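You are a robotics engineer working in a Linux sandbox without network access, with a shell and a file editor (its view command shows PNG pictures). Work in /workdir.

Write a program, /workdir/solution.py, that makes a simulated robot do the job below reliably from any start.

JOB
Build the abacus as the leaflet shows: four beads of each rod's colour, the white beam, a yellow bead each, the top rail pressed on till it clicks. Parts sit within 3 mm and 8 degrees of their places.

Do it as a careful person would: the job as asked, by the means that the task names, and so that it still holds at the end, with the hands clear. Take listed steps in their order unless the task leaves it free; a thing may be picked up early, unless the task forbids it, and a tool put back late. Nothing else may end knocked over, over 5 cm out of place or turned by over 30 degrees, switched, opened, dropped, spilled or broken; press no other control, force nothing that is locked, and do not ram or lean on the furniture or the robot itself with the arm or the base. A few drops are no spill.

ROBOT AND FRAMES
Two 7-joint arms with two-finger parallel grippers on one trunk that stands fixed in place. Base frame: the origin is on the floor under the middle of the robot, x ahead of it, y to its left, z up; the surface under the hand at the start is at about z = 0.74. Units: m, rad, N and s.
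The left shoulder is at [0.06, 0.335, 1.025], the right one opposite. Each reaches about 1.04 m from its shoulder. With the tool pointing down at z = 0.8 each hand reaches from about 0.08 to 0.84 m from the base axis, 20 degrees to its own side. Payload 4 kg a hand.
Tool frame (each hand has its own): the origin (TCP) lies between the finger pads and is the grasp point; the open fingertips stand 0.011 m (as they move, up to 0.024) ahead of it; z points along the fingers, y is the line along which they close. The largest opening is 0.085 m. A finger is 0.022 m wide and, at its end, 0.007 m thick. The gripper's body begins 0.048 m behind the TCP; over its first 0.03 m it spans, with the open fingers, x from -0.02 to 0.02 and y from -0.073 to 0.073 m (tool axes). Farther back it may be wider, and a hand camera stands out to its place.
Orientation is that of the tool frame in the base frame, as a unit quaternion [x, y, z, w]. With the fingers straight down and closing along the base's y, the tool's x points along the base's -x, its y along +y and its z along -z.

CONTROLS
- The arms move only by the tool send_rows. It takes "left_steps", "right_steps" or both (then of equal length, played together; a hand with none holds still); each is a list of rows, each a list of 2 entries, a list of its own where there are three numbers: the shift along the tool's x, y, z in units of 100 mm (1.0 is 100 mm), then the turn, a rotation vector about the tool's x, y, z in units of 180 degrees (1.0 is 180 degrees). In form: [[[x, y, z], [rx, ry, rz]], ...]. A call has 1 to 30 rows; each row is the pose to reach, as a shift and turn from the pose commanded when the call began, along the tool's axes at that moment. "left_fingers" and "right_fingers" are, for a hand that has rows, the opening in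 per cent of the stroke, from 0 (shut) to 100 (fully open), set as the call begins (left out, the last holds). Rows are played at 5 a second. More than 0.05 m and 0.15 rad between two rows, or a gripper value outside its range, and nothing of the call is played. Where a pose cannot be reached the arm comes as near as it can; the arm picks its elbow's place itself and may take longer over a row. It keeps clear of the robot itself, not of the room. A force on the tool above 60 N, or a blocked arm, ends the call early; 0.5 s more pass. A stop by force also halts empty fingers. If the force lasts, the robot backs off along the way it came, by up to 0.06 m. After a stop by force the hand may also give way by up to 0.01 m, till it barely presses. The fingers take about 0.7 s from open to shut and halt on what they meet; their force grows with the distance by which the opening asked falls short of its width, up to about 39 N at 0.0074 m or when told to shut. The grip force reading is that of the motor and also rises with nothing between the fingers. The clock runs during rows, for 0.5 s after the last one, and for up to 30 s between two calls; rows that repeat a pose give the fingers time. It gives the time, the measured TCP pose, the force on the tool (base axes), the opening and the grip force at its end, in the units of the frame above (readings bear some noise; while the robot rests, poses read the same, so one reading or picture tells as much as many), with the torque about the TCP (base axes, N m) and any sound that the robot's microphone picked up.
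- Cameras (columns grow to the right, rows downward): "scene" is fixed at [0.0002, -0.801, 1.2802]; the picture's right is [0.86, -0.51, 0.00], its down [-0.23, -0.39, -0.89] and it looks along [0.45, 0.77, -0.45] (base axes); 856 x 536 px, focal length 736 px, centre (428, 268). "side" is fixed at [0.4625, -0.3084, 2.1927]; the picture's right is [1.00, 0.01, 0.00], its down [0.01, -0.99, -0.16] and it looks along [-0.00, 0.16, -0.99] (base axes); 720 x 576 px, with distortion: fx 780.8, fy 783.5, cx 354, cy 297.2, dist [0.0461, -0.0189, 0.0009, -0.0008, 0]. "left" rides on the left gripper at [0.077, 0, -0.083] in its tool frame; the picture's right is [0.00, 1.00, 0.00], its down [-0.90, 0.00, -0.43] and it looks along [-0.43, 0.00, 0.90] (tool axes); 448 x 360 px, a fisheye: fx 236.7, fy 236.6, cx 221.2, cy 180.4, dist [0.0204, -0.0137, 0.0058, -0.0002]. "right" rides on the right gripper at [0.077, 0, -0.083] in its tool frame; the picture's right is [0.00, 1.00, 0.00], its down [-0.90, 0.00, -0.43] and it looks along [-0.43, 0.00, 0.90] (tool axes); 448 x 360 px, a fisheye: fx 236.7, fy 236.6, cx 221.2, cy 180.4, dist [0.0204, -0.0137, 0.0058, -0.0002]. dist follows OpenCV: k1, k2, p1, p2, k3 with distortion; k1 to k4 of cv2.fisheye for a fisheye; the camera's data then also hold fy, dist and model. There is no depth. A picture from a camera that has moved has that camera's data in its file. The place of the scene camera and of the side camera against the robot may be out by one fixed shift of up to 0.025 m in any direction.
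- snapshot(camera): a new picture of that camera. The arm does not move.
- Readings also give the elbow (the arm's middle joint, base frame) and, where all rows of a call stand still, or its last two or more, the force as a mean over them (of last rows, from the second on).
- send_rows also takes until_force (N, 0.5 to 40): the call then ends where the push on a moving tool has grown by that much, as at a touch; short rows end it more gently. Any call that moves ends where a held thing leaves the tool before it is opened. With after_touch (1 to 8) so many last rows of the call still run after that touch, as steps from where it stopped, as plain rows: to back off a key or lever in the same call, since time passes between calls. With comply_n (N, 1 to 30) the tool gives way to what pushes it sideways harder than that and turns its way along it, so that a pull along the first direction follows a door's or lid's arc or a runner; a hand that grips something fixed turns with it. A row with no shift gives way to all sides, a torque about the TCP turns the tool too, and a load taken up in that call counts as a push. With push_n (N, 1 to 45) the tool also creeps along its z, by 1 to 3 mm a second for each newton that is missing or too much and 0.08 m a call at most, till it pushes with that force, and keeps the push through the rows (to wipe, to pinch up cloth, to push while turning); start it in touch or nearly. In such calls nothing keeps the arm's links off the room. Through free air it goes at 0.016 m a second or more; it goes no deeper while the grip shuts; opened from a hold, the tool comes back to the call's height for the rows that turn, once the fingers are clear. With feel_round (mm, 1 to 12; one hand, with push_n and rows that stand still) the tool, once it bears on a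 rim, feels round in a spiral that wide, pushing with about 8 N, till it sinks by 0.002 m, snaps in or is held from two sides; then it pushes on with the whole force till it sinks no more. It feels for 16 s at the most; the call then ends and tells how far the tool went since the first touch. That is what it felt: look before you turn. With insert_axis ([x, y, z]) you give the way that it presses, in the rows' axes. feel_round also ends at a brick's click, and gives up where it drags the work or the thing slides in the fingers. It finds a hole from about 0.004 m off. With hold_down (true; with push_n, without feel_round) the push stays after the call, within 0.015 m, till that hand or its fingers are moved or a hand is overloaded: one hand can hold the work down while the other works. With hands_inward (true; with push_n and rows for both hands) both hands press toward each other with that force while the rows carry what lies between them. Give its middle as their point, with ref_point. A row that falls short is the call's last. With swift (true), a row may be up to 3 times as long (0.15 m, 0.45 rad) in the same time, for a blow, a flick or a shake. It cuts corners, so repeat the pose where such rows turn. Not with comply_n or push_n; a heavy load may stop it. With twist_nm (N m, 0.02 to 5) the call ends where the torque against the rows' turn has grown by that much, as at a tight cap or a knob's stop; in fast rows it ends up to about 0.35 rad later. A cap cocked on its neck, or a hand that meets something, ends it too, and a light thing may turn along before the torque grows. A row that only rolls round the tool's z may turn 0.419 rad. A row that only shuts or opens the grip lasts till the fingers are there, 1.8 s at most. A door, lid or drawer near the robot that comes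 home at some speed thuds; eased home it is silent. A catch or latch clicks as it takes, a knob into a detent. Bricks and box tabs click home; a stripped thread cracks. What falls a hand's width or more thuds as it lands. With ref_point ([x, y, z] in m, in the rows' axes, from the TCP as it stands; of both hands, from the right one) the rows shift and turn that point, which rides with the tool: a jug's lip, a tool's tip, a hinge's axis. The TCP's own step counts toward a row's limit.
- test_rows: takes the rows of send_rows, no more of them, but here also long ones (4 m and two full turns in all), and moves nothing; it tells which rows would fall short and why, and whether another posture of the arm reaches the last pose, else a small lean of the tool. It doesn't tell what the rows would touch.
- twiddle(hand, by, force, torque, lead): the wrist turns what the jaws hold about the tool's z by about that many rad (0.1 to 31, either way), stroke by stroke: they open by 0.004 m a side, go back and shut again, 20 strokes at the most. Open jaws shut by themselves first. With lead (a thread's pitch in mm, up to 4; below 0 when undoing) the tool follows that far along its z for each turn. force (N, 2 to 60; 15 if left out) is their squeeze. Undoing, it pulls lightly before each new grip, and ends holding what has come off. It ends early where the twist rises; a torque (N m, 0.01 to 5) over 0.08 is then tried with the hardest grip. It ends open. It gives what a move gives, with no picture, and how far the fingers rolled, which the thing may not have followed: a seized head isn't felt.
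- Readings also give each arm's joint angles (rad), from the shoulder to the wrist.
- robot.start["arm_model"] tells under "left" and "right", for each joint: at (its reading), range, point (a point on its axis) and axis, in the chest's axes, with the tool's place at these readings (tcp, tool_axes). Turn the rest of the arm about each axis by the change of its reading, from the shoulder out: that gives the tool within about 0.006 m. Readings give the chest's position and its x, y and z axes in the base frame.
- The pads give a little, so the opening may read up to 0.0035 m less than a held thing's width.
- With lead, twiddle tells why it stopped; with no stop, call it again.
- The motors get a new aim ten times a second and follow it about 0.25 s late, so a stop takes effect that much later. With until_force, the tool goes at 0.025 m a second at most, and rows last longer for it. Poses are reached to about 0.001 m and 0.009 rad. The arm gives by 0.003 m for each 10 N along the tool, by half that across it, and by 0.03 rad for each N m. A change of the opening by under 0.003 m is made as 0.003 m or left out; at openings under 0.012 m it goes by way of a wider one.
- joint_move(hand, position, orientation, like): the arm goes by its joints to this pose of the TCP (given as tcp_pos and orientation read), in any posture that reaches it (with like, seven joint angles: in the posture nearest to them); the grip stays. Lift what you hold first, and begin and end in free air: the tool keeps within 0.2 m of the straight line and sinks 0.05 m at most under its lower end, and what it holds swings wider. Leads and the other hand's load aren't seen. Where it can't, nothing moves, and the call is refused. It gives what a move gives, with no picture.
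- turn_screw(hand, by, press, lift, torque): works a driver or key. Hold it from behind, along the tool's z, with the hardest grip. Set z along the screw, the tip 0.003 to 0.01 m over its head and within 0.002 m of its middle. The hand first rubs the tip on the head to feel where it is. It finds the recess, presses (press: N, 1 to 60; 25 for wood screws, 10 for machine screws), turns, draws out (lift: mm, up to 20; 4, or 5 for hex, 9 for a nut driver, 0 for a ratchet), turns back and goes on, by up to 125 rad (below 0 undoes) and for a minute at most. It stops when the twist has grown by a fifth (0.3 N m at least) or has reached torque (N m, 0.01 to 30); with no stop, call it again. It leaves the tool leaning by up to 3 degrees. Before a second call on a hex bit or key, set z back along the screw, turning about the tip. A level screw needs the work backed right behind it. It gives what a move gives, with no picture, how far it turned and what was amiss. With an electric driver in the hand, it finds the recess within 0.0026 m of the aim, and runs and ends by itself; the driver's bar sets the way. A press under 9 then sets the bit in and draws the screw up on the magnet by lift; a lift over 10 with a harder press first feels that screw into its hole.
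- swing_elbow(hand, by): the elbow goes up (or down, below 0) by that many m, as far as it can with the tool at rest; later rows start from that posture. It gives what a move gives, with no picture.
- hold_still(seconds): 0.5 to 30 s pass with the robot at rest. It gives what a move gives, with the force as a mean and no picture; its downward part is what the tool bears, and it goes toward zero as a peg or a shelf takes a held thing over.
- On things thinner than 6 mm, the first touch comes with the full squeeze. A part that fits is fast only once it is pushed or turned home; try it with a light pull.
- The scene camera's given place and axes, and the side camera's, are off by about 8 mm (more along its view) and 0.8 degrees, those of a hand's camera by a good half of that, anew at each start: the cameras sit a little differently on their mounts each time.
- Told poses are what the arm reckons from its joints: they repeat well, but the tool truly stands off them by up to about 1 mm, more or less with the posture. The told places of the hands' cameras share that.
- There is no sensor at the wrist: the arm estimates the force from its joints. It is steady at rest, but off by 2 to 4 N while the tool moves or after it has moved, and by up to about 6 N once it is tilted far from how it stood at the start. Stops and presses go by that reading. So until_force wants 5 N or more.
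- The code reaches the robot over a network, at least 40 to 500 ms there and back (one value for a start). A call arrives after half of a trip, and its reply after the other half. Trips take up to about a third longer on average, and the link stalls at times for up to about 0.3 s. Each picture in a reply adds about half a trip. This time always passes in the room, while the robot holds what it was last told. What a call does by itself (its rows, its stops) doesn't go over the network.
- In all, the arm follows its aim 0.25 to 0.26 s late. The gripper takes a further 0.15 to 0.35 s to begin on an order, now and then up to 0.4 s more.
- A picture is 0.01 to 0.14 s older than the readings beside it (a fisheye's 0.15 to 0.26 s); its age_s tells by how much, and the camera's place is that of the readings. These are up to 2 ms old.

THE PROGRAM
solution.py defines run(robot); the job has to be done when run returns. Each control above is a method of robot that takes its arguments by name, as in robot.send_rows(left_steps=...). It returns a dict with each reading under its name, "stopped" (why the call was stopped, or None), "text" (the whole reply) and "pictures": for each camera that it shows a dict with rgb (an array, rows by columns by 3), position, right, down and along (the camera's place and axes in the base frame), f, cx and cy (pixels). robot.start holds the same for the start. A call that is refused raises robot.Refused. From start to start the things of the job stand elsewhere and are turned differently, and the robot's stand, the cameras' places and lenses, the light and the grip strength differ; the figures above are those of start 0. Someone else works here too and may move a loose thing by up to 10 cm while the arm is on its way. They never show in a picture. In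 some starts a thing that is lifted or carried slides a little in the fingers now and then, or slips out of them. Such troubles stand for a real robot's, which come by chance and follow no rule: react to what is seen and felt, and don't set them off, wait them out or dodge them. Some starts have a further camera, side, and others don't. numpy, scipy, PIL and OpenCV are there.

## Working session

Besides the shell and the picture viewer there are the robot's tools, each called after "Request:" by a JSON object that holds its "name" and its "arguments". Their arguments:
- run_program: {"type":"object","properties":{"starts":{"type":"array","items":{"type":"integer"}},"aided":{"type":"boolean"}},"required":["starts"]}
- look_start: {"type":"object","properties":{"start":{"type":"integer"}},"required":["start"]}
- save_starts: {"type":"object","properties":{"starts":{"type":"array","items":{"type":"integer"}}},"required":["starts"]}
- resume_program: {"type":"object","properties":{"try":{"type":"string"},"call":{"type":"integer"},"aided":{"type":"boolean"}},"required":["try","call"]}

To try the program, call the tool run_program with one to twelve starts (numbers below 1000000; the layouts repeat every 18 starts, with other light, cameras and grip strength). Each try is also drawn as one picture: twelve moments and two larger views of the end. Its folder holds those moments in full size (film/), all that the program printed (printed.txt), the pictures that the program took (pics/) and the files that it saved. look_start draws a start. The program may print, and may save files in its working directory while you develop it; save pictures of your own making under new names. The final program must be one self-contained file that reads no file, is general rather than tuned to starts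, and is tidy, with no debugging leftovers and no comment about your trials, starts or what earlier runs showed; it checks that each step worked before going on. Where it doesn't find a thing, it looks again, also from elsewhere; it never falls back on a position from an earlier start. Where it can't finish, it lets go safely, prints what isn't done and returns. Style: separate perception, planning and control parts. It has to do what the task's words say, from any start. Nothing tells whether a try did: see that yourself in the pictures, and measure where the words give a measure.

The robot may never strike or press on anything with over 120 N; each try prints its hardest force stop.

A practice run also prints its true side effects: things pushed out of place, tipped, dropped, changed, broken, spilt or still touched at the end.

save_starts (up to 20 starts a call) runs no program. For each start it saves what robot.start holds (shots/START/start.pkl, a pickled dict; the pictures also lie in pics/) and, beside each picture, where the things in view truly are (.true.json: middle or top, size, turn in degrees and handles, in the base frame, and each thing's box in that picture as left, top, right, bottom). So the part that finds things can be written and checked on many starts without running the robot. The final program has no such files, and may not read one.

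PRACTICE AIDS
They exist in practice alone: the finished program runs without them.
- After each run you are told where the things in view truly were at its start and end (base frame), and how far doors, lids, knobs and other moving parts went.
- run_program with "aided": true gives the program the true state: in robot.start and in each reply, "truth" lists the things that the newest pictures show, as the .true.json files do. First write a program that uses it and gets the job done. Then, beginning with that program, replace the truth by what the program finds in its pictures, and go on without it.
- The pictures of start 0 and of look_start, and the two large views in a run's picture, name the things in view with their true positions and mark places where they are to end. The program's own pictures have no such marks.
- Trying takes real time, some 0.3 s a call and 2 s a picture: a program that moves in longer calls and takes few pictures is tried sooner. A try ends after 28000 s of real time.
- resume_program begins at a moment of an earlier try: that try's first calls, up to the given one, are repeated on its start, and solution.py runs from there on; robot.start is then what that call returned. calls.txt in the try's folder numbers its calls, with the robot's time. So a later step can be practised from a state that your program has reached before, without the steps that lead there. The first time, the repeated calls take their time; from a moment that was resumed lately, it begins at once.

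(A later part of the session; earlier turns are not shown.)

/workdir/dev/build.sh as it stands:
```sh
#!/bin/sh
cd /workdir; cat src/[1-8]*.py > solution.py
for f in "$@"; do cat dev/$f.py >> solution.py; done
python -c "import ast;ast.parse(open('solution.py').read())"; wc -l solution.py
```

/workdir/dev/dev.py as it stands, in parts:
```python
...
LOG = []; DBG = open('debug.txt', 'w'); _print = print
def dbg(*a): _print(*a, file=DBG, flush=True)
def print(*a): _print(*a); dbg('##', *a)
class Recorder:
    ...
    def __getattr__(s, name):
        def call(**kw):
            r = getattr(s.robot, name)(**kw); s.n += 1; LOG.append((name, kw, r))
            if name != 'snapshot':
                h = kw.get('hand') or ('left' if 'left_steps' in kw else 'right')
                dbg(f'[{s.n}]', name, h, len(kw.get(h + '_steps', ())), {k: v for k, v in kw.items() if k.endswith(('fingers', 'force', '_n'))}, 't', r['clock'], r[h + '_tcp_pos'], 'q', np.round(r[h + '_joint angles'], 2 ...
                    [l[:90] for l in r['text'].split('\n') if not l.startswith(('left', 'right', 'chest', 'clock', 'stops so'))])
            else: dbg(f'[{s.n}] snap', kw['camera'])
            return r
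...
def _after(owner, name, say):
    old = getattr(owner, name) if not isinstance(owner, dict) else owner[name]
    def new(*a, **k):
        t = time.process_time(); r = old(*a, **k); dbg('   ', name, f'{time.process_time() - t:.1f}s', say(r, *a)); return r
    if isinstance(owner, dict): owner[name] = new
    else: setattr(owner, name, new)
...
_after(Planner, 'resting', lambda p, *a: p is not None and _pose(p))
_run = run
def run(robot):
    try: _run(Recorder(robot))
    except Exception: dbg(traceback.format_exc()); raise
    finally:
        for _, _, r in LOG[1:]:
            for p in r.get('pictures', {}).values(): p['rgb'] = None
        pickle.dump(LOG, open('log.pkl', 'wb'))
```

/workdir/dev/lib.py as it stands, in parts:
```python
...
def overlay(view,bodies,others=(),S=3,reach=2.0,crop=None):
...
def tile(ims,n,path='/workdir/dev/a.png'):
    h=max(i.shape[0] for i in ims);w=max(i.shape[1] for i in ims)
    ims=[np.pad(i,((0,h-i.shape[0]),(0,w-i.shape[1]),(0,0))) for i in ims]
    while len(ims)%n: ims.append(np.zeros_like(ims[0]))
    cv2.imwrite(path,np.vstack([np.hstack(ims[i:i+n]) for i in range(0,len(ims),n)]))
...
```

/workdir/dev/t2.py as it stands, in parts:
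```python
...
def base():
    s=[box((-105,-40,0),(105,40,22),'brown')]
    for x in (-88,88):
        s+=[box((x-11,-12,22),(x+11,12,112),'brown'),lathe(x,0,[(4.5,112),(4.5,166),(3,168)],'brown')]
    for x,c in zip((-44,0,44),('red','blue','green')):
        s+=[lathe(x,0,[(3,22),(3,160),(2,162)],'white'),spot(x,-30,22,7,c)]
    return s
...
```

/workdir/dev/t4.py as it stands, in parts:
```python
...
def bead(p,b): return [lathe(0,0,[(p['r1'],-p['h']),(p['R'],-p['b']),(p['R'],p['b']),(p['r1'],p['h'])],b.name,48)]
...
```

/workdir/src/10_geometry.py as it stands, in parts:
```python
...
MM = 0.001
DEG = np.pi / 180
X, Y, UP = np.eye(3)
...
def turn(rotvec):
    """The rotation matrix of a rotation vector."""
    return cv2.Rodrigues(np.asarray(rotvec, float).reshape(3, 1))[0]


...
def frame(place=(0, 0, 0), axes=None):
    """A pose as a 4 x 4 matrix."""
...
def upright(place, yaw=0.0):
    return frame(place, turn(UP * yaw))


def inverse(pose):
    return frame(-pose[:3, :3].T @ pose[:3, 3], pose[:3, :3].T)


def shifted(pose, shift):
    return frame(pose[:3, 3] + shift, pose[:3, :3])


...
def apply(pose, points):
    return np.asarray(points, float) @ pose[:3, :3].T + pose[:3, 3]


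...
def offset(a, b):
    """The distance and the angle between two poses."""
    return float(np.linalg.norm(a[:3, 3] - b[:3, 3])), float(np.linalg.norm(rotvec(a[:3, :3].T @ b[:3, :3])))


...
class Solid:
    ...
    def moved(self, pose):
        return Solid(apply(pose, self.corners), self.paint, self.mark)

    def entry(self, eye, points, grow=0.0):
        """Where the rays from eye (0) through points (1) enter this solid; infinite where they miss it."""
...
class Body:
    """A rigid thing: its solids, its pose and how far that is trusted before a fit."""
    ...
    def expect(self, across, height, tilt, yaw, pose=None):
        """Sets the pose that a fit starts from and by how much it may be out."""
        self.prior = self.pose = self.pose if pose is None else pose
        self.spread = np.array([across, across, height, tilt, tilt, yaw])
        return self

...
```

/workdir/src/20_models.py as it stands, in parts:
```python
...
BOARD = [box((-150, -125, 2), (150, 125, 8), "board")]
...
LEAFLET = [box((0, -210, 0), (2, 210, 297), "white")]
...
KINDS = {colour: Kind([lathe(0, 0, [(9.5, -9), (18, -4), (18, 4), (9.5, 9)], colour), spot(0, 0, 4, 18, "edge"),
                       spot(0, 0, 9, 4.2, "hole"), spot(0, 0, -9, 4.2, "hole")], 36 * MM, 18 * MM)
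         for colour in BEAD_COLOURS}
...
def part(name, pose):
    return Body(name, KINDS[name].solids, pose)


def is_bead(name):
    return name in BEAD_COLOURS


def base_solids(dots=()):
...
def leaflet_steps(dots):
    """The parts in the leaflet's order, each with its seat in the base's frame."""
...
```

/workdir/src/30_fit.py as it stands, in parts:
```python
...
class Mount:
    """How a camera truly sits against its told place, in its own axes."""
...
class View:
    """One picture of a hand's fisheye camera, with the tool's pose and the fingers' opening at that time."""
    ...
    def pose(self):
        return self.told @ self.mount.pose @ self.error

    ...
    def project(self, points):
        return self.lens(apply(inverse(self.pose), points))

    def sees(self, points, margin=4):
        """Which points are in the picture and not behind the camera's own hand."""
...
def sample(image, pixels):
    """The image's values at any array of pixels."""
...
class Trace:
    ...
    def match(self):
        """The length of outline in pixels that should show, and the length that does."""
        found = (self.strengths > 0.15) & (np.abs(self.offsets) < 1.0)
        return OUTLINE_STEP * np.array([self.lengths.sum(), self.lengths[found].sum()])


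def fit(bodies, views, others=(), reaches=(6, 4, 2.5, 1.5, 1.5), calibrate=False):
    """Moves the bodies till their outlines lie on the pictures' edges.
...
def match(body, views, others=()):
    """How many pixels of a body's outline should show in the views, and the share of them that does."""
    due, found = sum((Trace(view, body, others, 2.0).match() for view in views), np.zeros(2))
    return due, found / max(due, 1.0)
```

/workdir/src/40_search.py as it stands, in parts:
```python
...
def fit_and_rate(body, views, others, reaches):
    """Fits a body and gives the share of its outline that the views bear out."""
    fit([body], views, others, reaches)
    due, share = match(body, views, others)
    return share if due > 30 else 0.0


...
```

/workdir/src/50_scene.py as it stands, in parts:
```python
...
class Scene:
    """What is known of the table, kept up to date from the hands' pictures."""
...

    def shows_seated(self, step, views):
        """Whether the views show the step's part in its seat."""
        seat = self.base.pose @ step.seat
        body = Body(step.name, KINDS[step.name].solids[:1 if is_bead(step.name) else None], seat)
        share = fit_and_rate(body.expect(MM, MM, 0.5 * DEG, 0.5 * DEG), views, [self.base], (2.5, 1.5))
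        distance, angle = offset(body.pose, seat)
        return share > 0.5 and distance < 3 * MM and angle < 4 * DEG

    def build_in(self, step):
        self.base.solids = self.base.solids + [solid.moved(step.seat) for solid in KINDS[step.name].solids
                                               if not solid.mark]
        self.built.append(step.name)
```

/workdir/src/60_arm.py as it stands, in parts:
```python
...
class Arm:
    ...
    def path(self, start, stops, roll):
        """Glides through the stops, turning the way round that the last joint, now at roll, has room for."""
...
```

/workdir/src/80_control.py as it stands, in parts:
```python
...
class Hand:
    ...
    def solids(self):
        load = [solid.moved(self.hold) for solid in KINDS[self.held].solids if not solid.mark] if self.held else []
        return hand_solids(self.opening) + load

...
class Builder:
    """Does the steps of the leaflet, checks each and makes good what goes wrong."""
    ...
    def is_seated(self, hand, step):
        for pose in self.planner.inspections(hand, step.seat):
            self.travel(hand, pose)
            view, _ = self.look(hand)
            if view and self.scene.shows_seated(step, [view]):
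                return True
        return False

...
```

```bash
cd /workdir && cat >> dev/lib.py <<'EOF'
import re,os
class Run:
    """Views of a recorded run by call number."""
    def __init__(s,name):
        s.dir=glob.glob(f'/workdir/runs/{name}*')[0]; s.log=pickle.load(open(s.dir+'/log.pkl','rb')); s.start=s.log[0][2]
        s.text=open(s.dir+'/debug.txt').read(); s.mounts={'left':Mount(),'right':Mount()}
        if os.path.exists(s.dir+'/states.pkl'): s.states=pickle.load(open(s.dir+'/states.pkl','rb'))
        else: s.states={}
        m=re.search(r'calibrate \S+ (.*)',s.text)
        if m:
            for h,(p,r) in zip(('left','right'),eval(m.group(1),{'array':np.array})): s.mounts[h].pose=frame(p*MM,turn(r*DEG))
        if s.states:
            for h,p in s.states[max(s.states)]['mounts'].items(): s.mounts[h].pose=p
        files=[f for f in sorted(glob.glob(s.dir+'/pics/*.png'),key=lambda f:int(os.path.basename(f).split('_')[0])) if not os.path.basename(f).startswith('000')]
        s.snaps=[i for i,l in enumerate(s.log) if l[0]=='snapshot']; s.files=dict(zip(s.snaps,files))
    def view(s,n):
        h=s.log[n][1]['camera']; pic=dict(s.log[n][2]['pictures'][h]); pic['rgb']=cv2.imread(s.files[n])[...,::-1]
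        r=next(l[2] for l in s.log[n::-1] if h+'_tcp_pos' in l[2])
        return View(pic,s.mounts[h],frame(r[h+'_tcp_pos'],Rotation.from_quat(r[h+'_orientation']).as_matrix()),max(0,r[h+'_width']))
    def scene(s,n):
        st=s.states[max(k for k in s.states if k<=n)]; sc=Scene(); sc.dots=st['dots']; sc.wall.pose=st['wall']
        sc.base=Body('base',base_solids(sc.dots),st['base']); sc.leaflet=st['leaflet'] is not None and Body('leaflet',LEAFLET,st['leaflet']) or None
        for step in leaflet_steps(sc.dots)[:st['built']]: sc.build_in(step)
        sc.boards=[Body('board',BOARD,p) for p in st['boards']]; sc.loose=[part(n,p) for n,p in st['loose']]
        return sc
def crop_at(view,point,w=40,h=40):
    u,v=view.project(np.array([point]))[0].round().astype(int); u=np.clip(u,w,view.width-w); v=np.clip(v,h,view.height-h); return (u-w,v-h,u+w,v+h)
EOF
cat > dev/t11.py <<'EOF'
exec(open('dev/lib.py').read())
R=Run('009'); ims=[]
dots=('red','blue','green'); st=leaflet_steps(dots)
for n,k in ((57,0),(59,0),(82,1),(84,1),(98,2),(100,2),(114,3),(116,3)):
    v=R.view(n); base=Body('base',base_solids(dots),upright((.5853,.0262,.74),-5*DEG))
    fit([base.expect(2*MM,.3*MM,.1*DEG,.01)],[v],(),(3,2,1.5))
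    for s in st[:k]: base.solids=base.solids+[x.moved(s.seat) for x in KINDS[s.name].solids if not x.mark]
    b=Body('red',KINDS['red'].solids[:1],base.pose@st[k].seat); print(match(b,[v],[base]))
    ims.append(overlay(v,[b],[base],S=6,crop=crop_at(v,b.place,30,36)))
tile(ims,4)
EOF
python dev/t11.py
```

```text
(np.float64(84.91006606301346), np.float64(0.38367415490669654))
(np.float64(84.95800287693218), np.float64(0.38066707946541944))
(np.float64(48.1921593374424), np.float64(0.6468152261528562))
(np.float64(46.20437261980062), np.float64(1.0))
(np.float64(49.56463167550408), np.float64(0.7071144958308428))
(np.float64(50.72297307627214), np.float64(1.0))
(np.float64(54.45866174699445), np.float64(0.82361024763108))
(np.float64(53.852801556313224), np.float64(1.0))
```

View /workdir/dev/a.png

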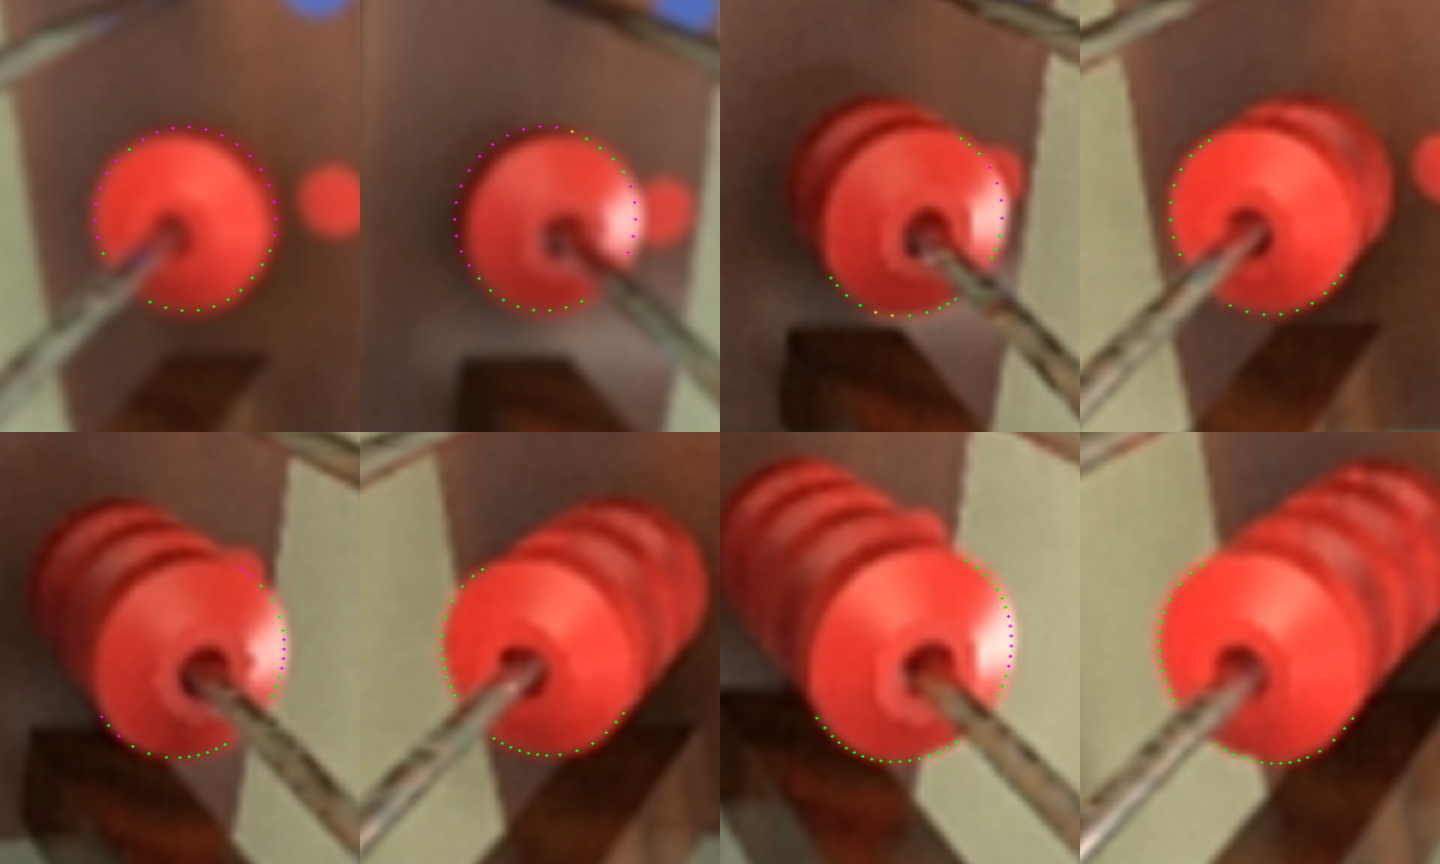

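```bash
cd /workdir && cat > dev/t12.py <<'EOF'
exec(open('dev/lib.py').read())
R=Run('009'); ims=[]
for n in (47,57,59,114,116,52):
    v=R.view(n); c=crop_at(v,(.55,.03,.79),60,60)
    hsv=cv2.cvtColor(cv2.GaussianBlur(v.rgb,(0,0),.7)/255,cv2.COLOR_RGB2HSV); h=np.where(hsv[...,0]>300,hsv[...,0]-360,hsv[...,0])
    for im in (v.rgb[...,::-1],np.dstack([v.paints['red']*255]*3),cv2.applyColorMap(((h+5)*255/35).clip(0,255).astype('uint8'),cv2.COLORMAP_JET),cv2.applyColorMap((hsv[...,1]*255).astype('uint8'),cv2.COLORMAP_JET)):
        ims.append(cv2.resize(im[c[1]:c[3],c[0]:c[2]].astype('uint8'),None,fx=1.6,fy=1.6))
tile(ims,8)
EOF
python dev/t12.py
```

```text
(no output)
```

View /workdir/dev/a.png

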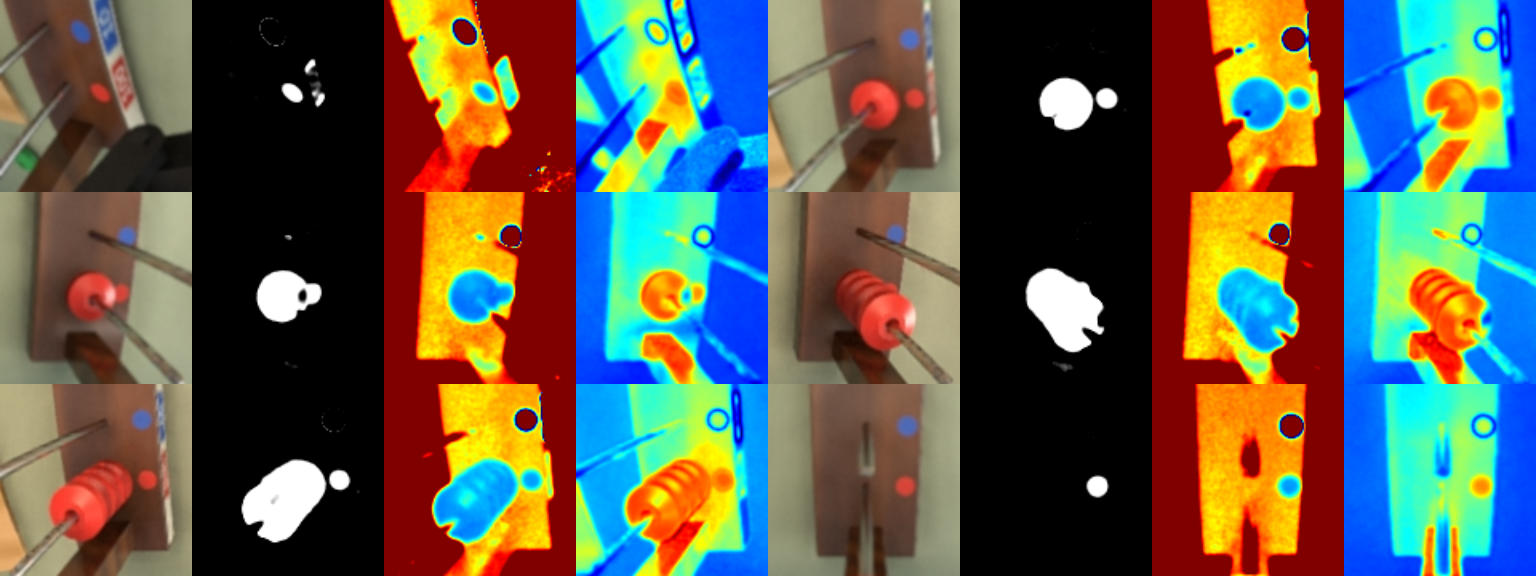

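```bash
cd /workdir && python - <<'EOF'
import re
p='src/40_search.py'; s=open(p).read()
s+='''

def bead_shows(bead, view, others):
    """The share of a bead's top that has its colour in the view, where nothing else could lend it that colour."""
    rings = [(r * np.cos(a), r * np.sin(a), 4) for r in range(7, 17) for a in np.arange(0, 2 * np.pi, 2 / r)]
    points = apply(bead.pose, np.array(rings) * MM)
    points = points[view.sees(points)]
    for other in others:
        eye, local = apply(inverse(other.pose), view.eye), apply(inverse(other.pose), points)
        clear = np.ones(len(points), bool)
        for solid in other.solids:
            alike = solid.paint == bead.name
            clear &= solid.entry(eye, local, 2.5 * MM if alike else MM) > (1e9 if alike else 1)
        points = points[clear]
    return float(np.mean(sample(view.paints[bead.name], view.project(points)) > 0.5)) if len(points) > 25 else 0.0
'''
open(p,'w').write(s)
p='src/50_scene.py'; s=open(p).read()
a=s.index('    def shows_seated'); b=s.index('    def build_in')
s=s[:a]+'''    def shows_seated(self, step, view):
        """Whether the view shows the step's part in its seat."""
        body = part(step.name, self.base.pose @ step.seat)
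        if is_bead(step.name):
            return bead_shows(body, view, [self.base] + self.loose) > 0.6
        share = fit_and_rate(body.expect(MM, MM, 0.5 * DEG, 0.5 * DEG), [view], [self.base], (2.5, 1.5))
        distance, angle = offset(body.pose, body.prior)
        return share > 0.5 and distance < 3 * MM and angle < 4 * DEG

'''+s[b:]
open(p,'w').write(s)
p='src/80_control.py'; s=open(p).read()
s=s.replace("shows_seated(step, [view])","shows_seated(step, view)")
open(p,'w').write(s)
p='dev/dev.py'; s=open(p).read()
s=re.sub(r"_after\(Scene, 'shows_seated'.*\n", """_after(Scene, 'shows_seated', lambda r, s, st, v: f'{st.title} {r} {np.round(bead_shows(part(st.name, s.base.pose @ st.seat), v, [s.base] + s.loose) if is_bead(st.name) else match(part(st.name, s.base.pose @ st.seat), [v], [s.base]), 2)}')\n""", s)
s=s.replace("            else: dbg(f'[{s.n}] snap', kw['camera'])","""            else:
                dbg(f'[{s.n}] snap', kw['camera']); sc = BUILDER[0].scene
                if sc.base: STATES[s.n] = dict(dots=sc.dots, wall=sc.wall.pose, base=sc.base.pose, leaflet=sc.leaflet and sc.leaflet.pose, built=len(sc.built), boards=[b.pose for b in sc.boards], loose=[(b.name, b.pose) for b in sc.loose], mounts={h.name: h.mount.pose for h in BUILDER[0].hands}, holds={h.name: (h.held, h.hold) for h in BUILDER[0].hands})""")
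s=s.replace("_run = run\n","""BUILDER = []; STATES = {}; _init = Builder.__init__
def _new_init(self, robot): _init(self, robot); BUILDER.append(self)
Builder.__init__ = _new_init
_run = run
""")
s=s.replace("        pickle.dump(LOG, open('log.pkl', 'wb'))","        pickle.dump(LOG, open('log.pkl', 'wb')); pickle.dump(STATES, open('states.pkl', 'wb'))")
open(p,'w').write(s)
EOF
cat > dev/t11.py <<'EOF'
exec(open('dev/lib.py').read())
R=Run('009'); ims=[]
dots=('red','blue','green'); st=leaflet_steps(dots)
for n,k in ((57,0),(59,0),(82,1),(84,1),(98,2),(100,2),(114,3),(116,3)):
    v=R.view(n); base=Body('base',base_solids(dots),upright((.5853,.0262,.74),-5*DEG))
    fit([base.expect(2*MM,.3*MM,.1*DEG,.01)],[v],(),(3,2,1.5)); out=[]
    for j in range(5):
        seat=shifted(st[0].seat,UP*.018*j)
        out.append(bead_shows(part('red',base.pose@seat),v,[base]))
        base.solids=base.solids+[KINDS['red'].solids[0].moved(seat)]
    print(n,k,np.array(out))
EOF
python dev/t11.py; dev/build.sh dev
```

```text
57 0 [1. 0. 0. 0. 0.]
59 0 [0.98 0.02 0.   0.   0.  ]
82 1 [1.   0.92 0.   0.   0.  ]
84 1 [1. 1. 0. 0. 0.]
98 2 [1.   1.   0.75 0.   0.  ]
100 2 [1. 1. 1. 0. 0.]
114 3 [1.   1.   1.   0.71 0.  ]
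116 3 [1. 1. 1. 1. 0.]
1681 solution.py
```

```bash
cd /workdir && sed -i 's/\[self.base\] + self.loose) > 0.6/[self.base] + self.loose) > 0.4/' src/50_scene.py && dev/build.sh dev
```

```text
1681 solution.py
```

Request:
{"name": "run_program", "arguments": {"starts": [17,3]}}

```text
start 17: the program ran to its end; ended at 806 s after 386 calls; force stops 0; side effects: abacus rail is still touched; picture: runs/010_start17/film.png
truly, at the start (base frame, m): abacus base middle [0.585, 0.027, 0.824], turned -5.0 degrees; red bead middle [0.563, 0.354, 0.757], turned 156.0 degrees; red bead middle [0.635, 0.362, 0.757], turned -42.0 degrees; red bead middle [0.59, 0.2, 0.757], turned -86.0 degrees; red bead middle [0.602, -0.158, 0.757], turned 116.0 degrees; yellow bead middle [0.741, 0.404, 0.757], turned 29.0 degrees; blue bead middle [0.642, 0.274, 0.757], turned 177.0 degrees; blue bead middle [0.575, 0.278, 0.757], turned -3.0 degrees; blue bead middle [0.369, 0.324, 0.749], turned -157.0 degrees; blue bead middle [0.485, -0.225, 0.757], turned -67.0 degrees; yellow bead middle [0.428, 0.298, 0.749], turned 25.0 degrees; green bead middle [0.587, -0.229, 0.757], turned -10.0 degrees; green bead middle [0.406, 0.188, 0.749], turned 77.0 degrees; green bead middle [0.584, -0.348, 0.757], turned -22.0 degrees; green bead middle [0.511, -0.167, 0.757], turned -90.0 degrees; yellow bead middle [0.374, -0.186, 0.749], turned -155.0 degrees
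truly, at the end (base frame, m): abacus base middle [0.585, 0.027, 0.824], turned -5.0 degrees; red bead middle [0.54, 0.031, 0.793], turned 151.0 degrees; red bead middle [0.54, 0.031, 0.811], turned -43.0 degrees; red bead middle [0.54, 0.031, 0.829], turned -90.0 degrees; red bead middle [0.54, 0.031, 0.775], turned 102.0 degrees; yellow bead middle [0.585, 0.027, 0.875], turned 23.0 degrees; blue bead middle [0.585, 0.027, 0.793], turned 164.0 degrees; blue bead middle [0.584, 0.027, 0.811], turned -6.0 degrees; blue bead middle [0.585, 0.027, 0.775], turned -162.0 degrees; blue bead middle [0.585, 0.026, 0.829], turned -89.0 degrees; yellow bead middle [0.54, 0.031, 0.875], turned 20.0 degrees; green bead middle [0.63, 0.023, 0.811], turned 17.0 degrees; green bead middle [0.63, 0.023, 0.775], turned 75.0 degrees; green bead middle [0.63, 0.023, 0.793], turned 70.0 degrees; green bead middle [0.629, 0.023, 0.829], turned -103.0 degrees; yellow bead middle [0.63, 0.023, 0.875], turned -145.0 degrees
The base is not where it was: looking for it.
The base is not where it was: looking for it.
The base is not where it was: looking for it.
top rail: the rail part missed the rod.
top rail: the rail part missed the rod.
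top rail: the rail part missed the rod.
top rail: the rail part missed the rod.
top rail: the rail part missed the rod.
top rail: the rail part missed the rod.
top rail: the rail part missed the rod.
top rail: the rail part missed the rod.
top rail: the rail part missed the rod.
top rail: the rail part missed the rod.
Not done: top rail

start 3: the program ran to its end; ended at 886 s after 383 calls; force stops 0; side effects: none; picture: runs/010_start3/film.png
truly, at the start (base frame, m): abacus base middle [0.556, -0.005, 0.824], turned -161.0 degrees; red bead middle [0.796, 0.25, 0.757], turned -112.0 degrees; red bead middle [0.768, 0.103, 0.752], turned -60.0 degrees; red bead middle [0.83, 0.317, 0.753], turned -120.0 degrees; red bead middle [0.622, -0.208, 0.757], turned -67.0 degrees; yellow bead middle [0.687, 0.132, 0.757], turned 134.0 degrees; blue bead middle [0.706, 0.243, 0.757], turned -11.0 degrees; blue bead middle [0.765, 0.182, 0.757], turned -123.0 degrees; blue bead middle [0.386, 0.203, 0.749], turned 53.0 degrees; blue bead middle [0.606, -0.444, 0.749], turned -70.0 degrees; yellow bead middle [0.533, 0.31, 0.757], turned -149.0 degrees; green bead middle [0.816, -0.292, 0.752], turned 100.0 degrees; green bead middle [0.554, 0.248, 0.757], turned 101.0 degrees; green bead middle [0.673, -0.263, 0.757], turned 98.0 degrees; green bead middle [0.475, -0.434, 0.749], turned 73.0 degrees; yellow bead middle [0.51, -0.239, 0.757], turned 155.0 degrees
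truly, at the end (base frame, m): abacus base middle [0.556, -0.005, 0.824], turned -161.0 degrees; red bead middle [0.598, 0.009, 0.793], turned -94.0 degrees; red bead middle [0.598, 0.009, 0.811], turned 15.0 degrees; red bead middle [0.598, 0.01, 0.829], turned -106.0 degrees; red bead middle [0.598, 0.009, 0.775], turned -48.0 degrees; yellow bead middle [0.513, -0.02, 0.875], turned 138.0 degrees; blue bead middle [0.556, -0.005, 0.775], turned -1.0 degrees; blue bead middle [0.555, -0.005, 0.829], turned -110.0 degrees; blue bead middle [0.555, -0.006, 0.793], turned 58.0 degrees; blue bead middle [0.556, -0.006, 0.811], turned 44.0 degrees; yellow bead middle [0.556, -0.005, 0.875], turned -130.0 degrees; green bead middle [0.513, -0.02, 0.829], turned 116.0 degrees; green bead middle [0.513, -0.02, 0.793], turned 114.0 degrees; green bead middle [0.513, -0.02, 0.811], turned 163.0 degrees; green bead middle [0.513, -0.02, 0.775], turned 89.0 degrees; yellow bead middle [0.599, 0.009, 0.875], turned 160.0 degrees
No red part to be gripped is known: looking again.
No red part to be gripped is known: looking again.
The base is not where it was: looking for it.
top rail: the fingers did not close on the rail part as they should.
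The base is not where it was: looking for it.
The abacus is built.
```

```bash
cd /workdir; awk '/yellow bead on the green rod/{f=1} f' runs/010_start17/debug.txt | cut -c1-260 | head -75
```

```text
    shows_seated 0.0s yellow bead on the green rod True 0.98
    choose_grip 0.3s right cost 0.73 open 0.039 rail [ 714.5 -198.6  758. ] yaw -82.6 tilt 5.9 yaw/lean [97.  0. -1.  0.] hold [-10.    0.   16.6] [-0. -6.]
[328] send_rows right 13 {'right_fingers': 45.88235294117648} t 715.0 [0.7162, -0.2093, 0.9516] q [-2.81, -1.06, -2.27, 0.54, -0.76, 1.7, -1.37] ey -0.1939 w 0.0387 F [0.4, 0.6, 0.2] []
[329] snap right
    check_base 0.1s True [585.2  27.  740. ] yaw -5.1 tilt 0.0 [293.36   0.71]
    review 0.1s n=1 rail [ 714.8 -199.9  759.2] yaw -82.7 tilt 6.9
    choose_grip 0.1s right cost 0.55 open 0.039 rail [ 714.8 -199.9  759.2] yaw -82.7 tilt 6.9 yaw/lean [97. -1.  2.  0.] hold [-10.   -0.   16.6] [-0. -6.]
[330] send_rows right 5 {'right_fingers': 45.88235294117648} t 717.1 [0.7166, -0.2078, 0.8355] q [-2.73, -1.17, -2.27, 0.74, -0.75, 1.46, -1.31] ey -0.1609 w 0.0387 F [1.4, 0.1, 0.0] []
[331] snap right
    check_base 0.0s None [585.2  27.  740. ] yaw -5.1 tilt 0.0 [57.38  0.55]
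    review 0.3s n=1 rail [ 714.6 -199.1  759.9] yaw -82.7 tilt 6.4
    choose_grip 0.1s right cost 0.55 open 0.039 rail [ 714.6 -199.1  759.9] yaw -82.7 tilt 6.4 yaw/lean [97. -0.  2.  0.] hold [-10.    0.   16.6] [-0. -6.]
[332] send_rows right 8 {'until_force': 9, 'right_fingers': 45.88235294117648} t 720.9 [0.7158, -0.2087, 0.777] q [-2.71, -1.22, -2.3, 0.84, -0.76, 1.32, -1.28] ey -0.15 w 0.0387 F [-0.3, 1.1, -0.1] []
[333] send_rows right 2 {'right_fingers': 0.0} t 722.6 [0.7157, -0.2083, 0.7772] q [-2.71, -1.22, -2.3, 0.84, -0.77, 1.32, -1.28] ey -0.1491 w 0.0259 F [-0.1, 1.5, 0.5] []
[334] send_rows right 6 {} t 724.4 [0.7163, -0.2082, 0.8375] q [-2.72, -1.16, -2.27, 0.77, -0.75, 1.45, -1.3] ey -0.1568 w 0.0259 F [-0.1, -0.3, -0.7] []
[335] send_rows right 17 {} t 728.5 [0.5877, -0.0503, 0.956] q [-2.44, -0.78, -2.47, 1.09, -0.57, 1.38, -0.18] ey -0.1231 w 0.0259 F [1.2, -1.8, -2.5] []
[336] snap right
    find_in_hand 0.6s 0.77 [-13.8   0.8  19.5] axis [ 3.3 -6.4] [574.1 -47.9 936.6] yaw -5.1 tilt 3.4
    check_base 0.1s True [586.   26.4 740. ] yaw -5.4 tilt 0.1 [842.01   0.77]
    line_up 0.8s cost 0.04 lift 0 yaw/lean [175.   6.   3.   0.]
[337] send_rows right 4 {} t 730.9 [0.5985, 0.024, 0.9598] q [-2.36, -0.85, -2.48, 0.95, -0.57, 1.38, -0.33] ey -0.0941 w 0.0259 F [-0.8, -1.1, -1.5] []
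[338] send_rows right 12 {'until_force': 7} t 733.5 [0.5983, 0.0233, 0.9376] q [-2.36, -0.87, -2.47, 0.99, -0.59, 1.34, -0.31] ey -0.0889 w 0.0259 F [0.6, -1.5, 0.4] ['stopped in row 8 (right hand): the force on the tool changed by as much as was asked; the ']
[339] send_rows right 2 {} t 734.6 [0.598, 0.0238, 0.9594] q [-2.35, -0.86, -2.46, 0.94, -0.58, 1.39, -0.33] ey -0.0911 w 0.0259 F [-0.5, 0.0, -0.8] []
## top rail: the rail part missed the rod.
[340] send_rows right 4 {} t 736.1 [0.5907, -0.0512, 0.9589] q [-2.4, -0.75, -2.44, 1.16, -0.56, 1.3, -0.17] ey -0.1209 w 0.0259 F [-0.1, -1.1, -0.3] []
[341] snap right
    find_in_hand 0.1s 0.80 [-12.1   1.1  18.9] axis [ 4.3 -7.1] [579.9 -49.2 939.3] yaw -5.3 tilt 1.3
    check_base 0.1s True [585.8  27.  740.3] yaw -5.3 tilt 0.1 [796.67   0.73]
    line_up 0.3s cost 0.05 lift 0 yaw/lean [175.   7.   4.   0.]
[342] send_rows right 4 {} t 738.0 [0.5972, 0.0251, 0.9585] q [-2.34, -0.84, -2.46, 0.98, -0.59, 1.35, -0.32] ey -0.0922 w 0.0259 F [-0.8, -1.2, -1.1] []
[343] send_rows right 12 {'until_force': 7} t 740.6 [0.5962, 0.0243, 0.9376] q [-2.34, -0.86, -2.46, 1.02, -0.61, 1.31, -0.3] ey -0.087 w 0.0259 F [0.7, -1.2, 0.9] ['stopped in row 8 (right hand): the force on the tool changed by as much as was asked; the ']
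[344] send_rows right 2 {} t 741.6 [0.5962, 0.0245, 0.9584] q [-2.33, -0.84, -2.44, 1.0, -0.6, 1.34, -0.3] ey -0.089 w 0.0259 F [-0.4, -0.1, -1.0] []
## top rail: the rail part missed the rod.
[345] send_rows right 4 {} t 743.1 [0.5894, -0.0501, 0.9584] q [-2.37, -0.74, -2.42, 1.2, -0.58, 1.26, -0.15] ey -0.1181 w 0.0259 F [-1.1, 0.4, -0.1] []
[346] snap right
    find_in_hand 0.3s 0.81 [-12.1   1.   19.2] axis [ 5.3 -7.1] [579.1 -47.8 938.3] yaw -5.0 tilt 0.5
    check_base 0.1s True [586.   26.2 740. ] yaw -5.4 tilt 0.0 [737.73   0.71]
    line_up 0.5s cost 0.06 lift 0 yaw/lean [175.   7.   5.   0.]
[347] send_rows right 4 {} t 745.2 [0.5965, 0.0243, 0.9588] q [-2.32, -0.83, -2.44, 1.01, -0.6, 1.32, -0.31] ey -0.089 w 0.0259 F [0.1, -1.1, 0.2] []
[348] send_rows right 12 {'until_force': 7} t 748.1 [0.5976, 0.0235, 0.9377] q [-2.32, -0.85, -2.43, 1.04, -0.62, 1.28, -0.29] ey -0.084 w 0.0259 F [-0.2, -1.6, 0.3] ['stopped in row 9 (right hand): the force on the tool changed by as much as was asked; the ']
[349] send_rows right 2 {} t 749.2 [0.5967, 0.0242, 0.9588] q [-2.31, -0.84, -2.41, 1.01, -0.61, 1.32, -0.3] ey -0.086 w 0.0259 F [-1.7, -0.6, -0.8] []
## top rail: the rail part missed the rod.
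[350] send_rows right 4 {} t 750.6 [0.589, -0.0508, 0.9587] q [-2.35, -0.74, -2.4, 1.22, -0.59, 1.24, -0.14] ey -0.1159 w 0.0259 F [-0.4, 0.4, -1.7] []
[351] snap right
    find_in_hand 0.4s 0.82 [-14.3   1.1  18.8] axis [ 6.5 -7. ] [576.8 -48.4 938.5] yaw -5.3 tilt 0.8
    check_base 0.1s True [585.8  26.2 740.1] yaw -5.3 tilt 0.0 [747.99   0.75]
    line_up 0.7s cost 0.06 lift 0 yaw/lean [175.   7.   7.   0.]
[352] send_rows right 4 {} t 752.9 [0.5965, 0.0241, 0.9598] q [-2.3, -0.82, -2.42, 1.04, -0.6, 1.29, -0.3] ey -0.0878 w 0.0259 F [-0.7, -0.4, -1.4] []
[353] send_rows right 12 {'until_force': 7} t 755.8 [0.5964, 0.0236, 0.9376] q [-2.3, -0.84, -2.41, 1.08, -0.62, 1.25, -0.28] ey -0.082 w 0.0259 F [-0.5, -1.0, -0.4] ['stopped in row 9 (right hand): the force on the tool changed by as much as was asked; the ']
[354] send_rows right 2 {} t 757.0 [0.5957, 0.0237, 0.9592] q [-2.29, -0.83, -2.4, 1.03, -0.61, 1.3, -0.29] ey -0.0842 w 0.0259 F [-0.9, -1.5, -1.5] []
## top rail: the rail part missed the rod.
[355] send_rows right 4 {} t 758.4 [0.5904, -0.0512, 0.9592] q [-2.35, -0.74, -2.39, 1.23, -0.59, 1.23, -0.14] ey -0.115 w 0.0259 F [0.2, -0.9, -0.6] []
[356] snap right
    find_in_hand 0.1s 0.83 [-17.7   0.8  18.4] axis [ 7.6 -6.9] [575.1 -48.3 939. ] yaw -4.9 tilt 1.3
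    check_base 0.1s True [585.9  26.6 740.1] yaw -5.3 tilt 0.0 [750.34   0.73]
    line_up 0.3s cost 0.07 lift 0 yaw/lean [175.   7.   8.   0.]
[357] send_rows right 4 {} t 760.3 [0.6014, 0.0254, 0.959] q [-2.29, -0.83, -2.4, 1.03, -0.6, 1.28, -0.3] ey -0.0831 w 0.0259 F [-0.9, -1.1, -1.4] []
[358] send_rows right 12 {'until_force': 7} t 763.2 [0.6011, 0.0247, 0.9376] q [-2.29, -0.85, -2.4, 1.07, -0.62, 1.24, -0.28] ey -0.0782 w 0.0259 F [-0.2, -0.6, -0.2] ['stopped in row 9 (right hand): the force on the tool changed by as much as was asked; the '
[359] send_rows right 2 {} t 764.2 [0.6007, 0.0245, 0.9592] q [-2.28, -0.83, -2.38, 1.04, -0.61, 1.29, -0.3] ey -0.0811 w 0.0259 F [-0.4, -1.1, -2.2] []
## top rail: the rail part missed the rod.
[360] send_rows right 4 {} t 765.7 [0.5932, -0.0511, 0.9591] q [-2.33, -0.73, -2.37, 1.25, -0.6, 1.2, -0.13] ey -0.112 w 0.0259 F [0.1, 0.3, -0.3] []
[361] snap right
    find_in_hand 0.1s 0.87 [-18.9   1.3  17.6] axis [ 8.5 -7. ] [577.  -48.6 939.1] yaw -5.2 tilt 0.8
    check_base 0.1s True [585.3  26.  740. ] yaw -5.3 tilt 0.0 [716.36   0.73]
    line_up 0.2s cost 0.08 lift 0 yaw/lean [175.   7.   9.   0.]
[362] send_rows right 4 {} t 767.5 [0.601, 0.0223, 0.9594] q [-2.27, -0.82, -2.38, 1.07, -0.61, 1.25, -0.29] ey -0.082 w 0.0259 F [-0.4, -1.8, -0.8] []
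[363] send_rows right 12 {'until_force': 7} t 770.5 [0.5999, 0.0218, 0.9371] q [-2.26, -0.84, -2.37, 1.11, -0.64, 1.21, -0.26] ey -0.076 w 0.0259 F [-1.2, -1.1, -0.1] ['stopped in row 9 (right hand): the force on the tool changed by as much as was asked; the '
[364] send_rows right 2 {} t 771.6 [0.6006, 0.0229, 0.9595] q [-2.26, -0.83, -2.36, 1.06, -0.62, 1.26, -0.28] ey -0.079 w 0.0259 F [-0.1, -1.5, -1.4] []
## top rail: the rail part missed the rod.
[365] send_rows right 4 {} t 773.1 [0.5947, -0.0516, 0.9589] q [-2.31, -0.73, -2.35, 1.26, -0.61, 1.18, -0.13] ey -0.109 w 0.0259 F [-0.1, -1.9, -1.9] []
[366] snap right
    find_in_hand 0.1s 0.84 [-20.6   0.7  17.1] axis [10.  -6.7] [577.2 -48.5 938.9] yaw -5.1 tilt 1.3
    check_base 0.1s True [586.   26.5 740.1] yaw -5.3 tilt 0.0 [720.41   0.74]
    line_up 0.3s cost 0.09 lift 0 yaw/lean [175.   7.  10.   0.]
[367] send_rows right 4 {} t 774.9 [0.6035, 0.0237, 0.9594] q [-2.24, -0.83, -2.33, 1.08, -0.64, 1.24, -0.28] ey -0.075 w 0.0259 F [-0.3, -0.6, -0.8] []
```

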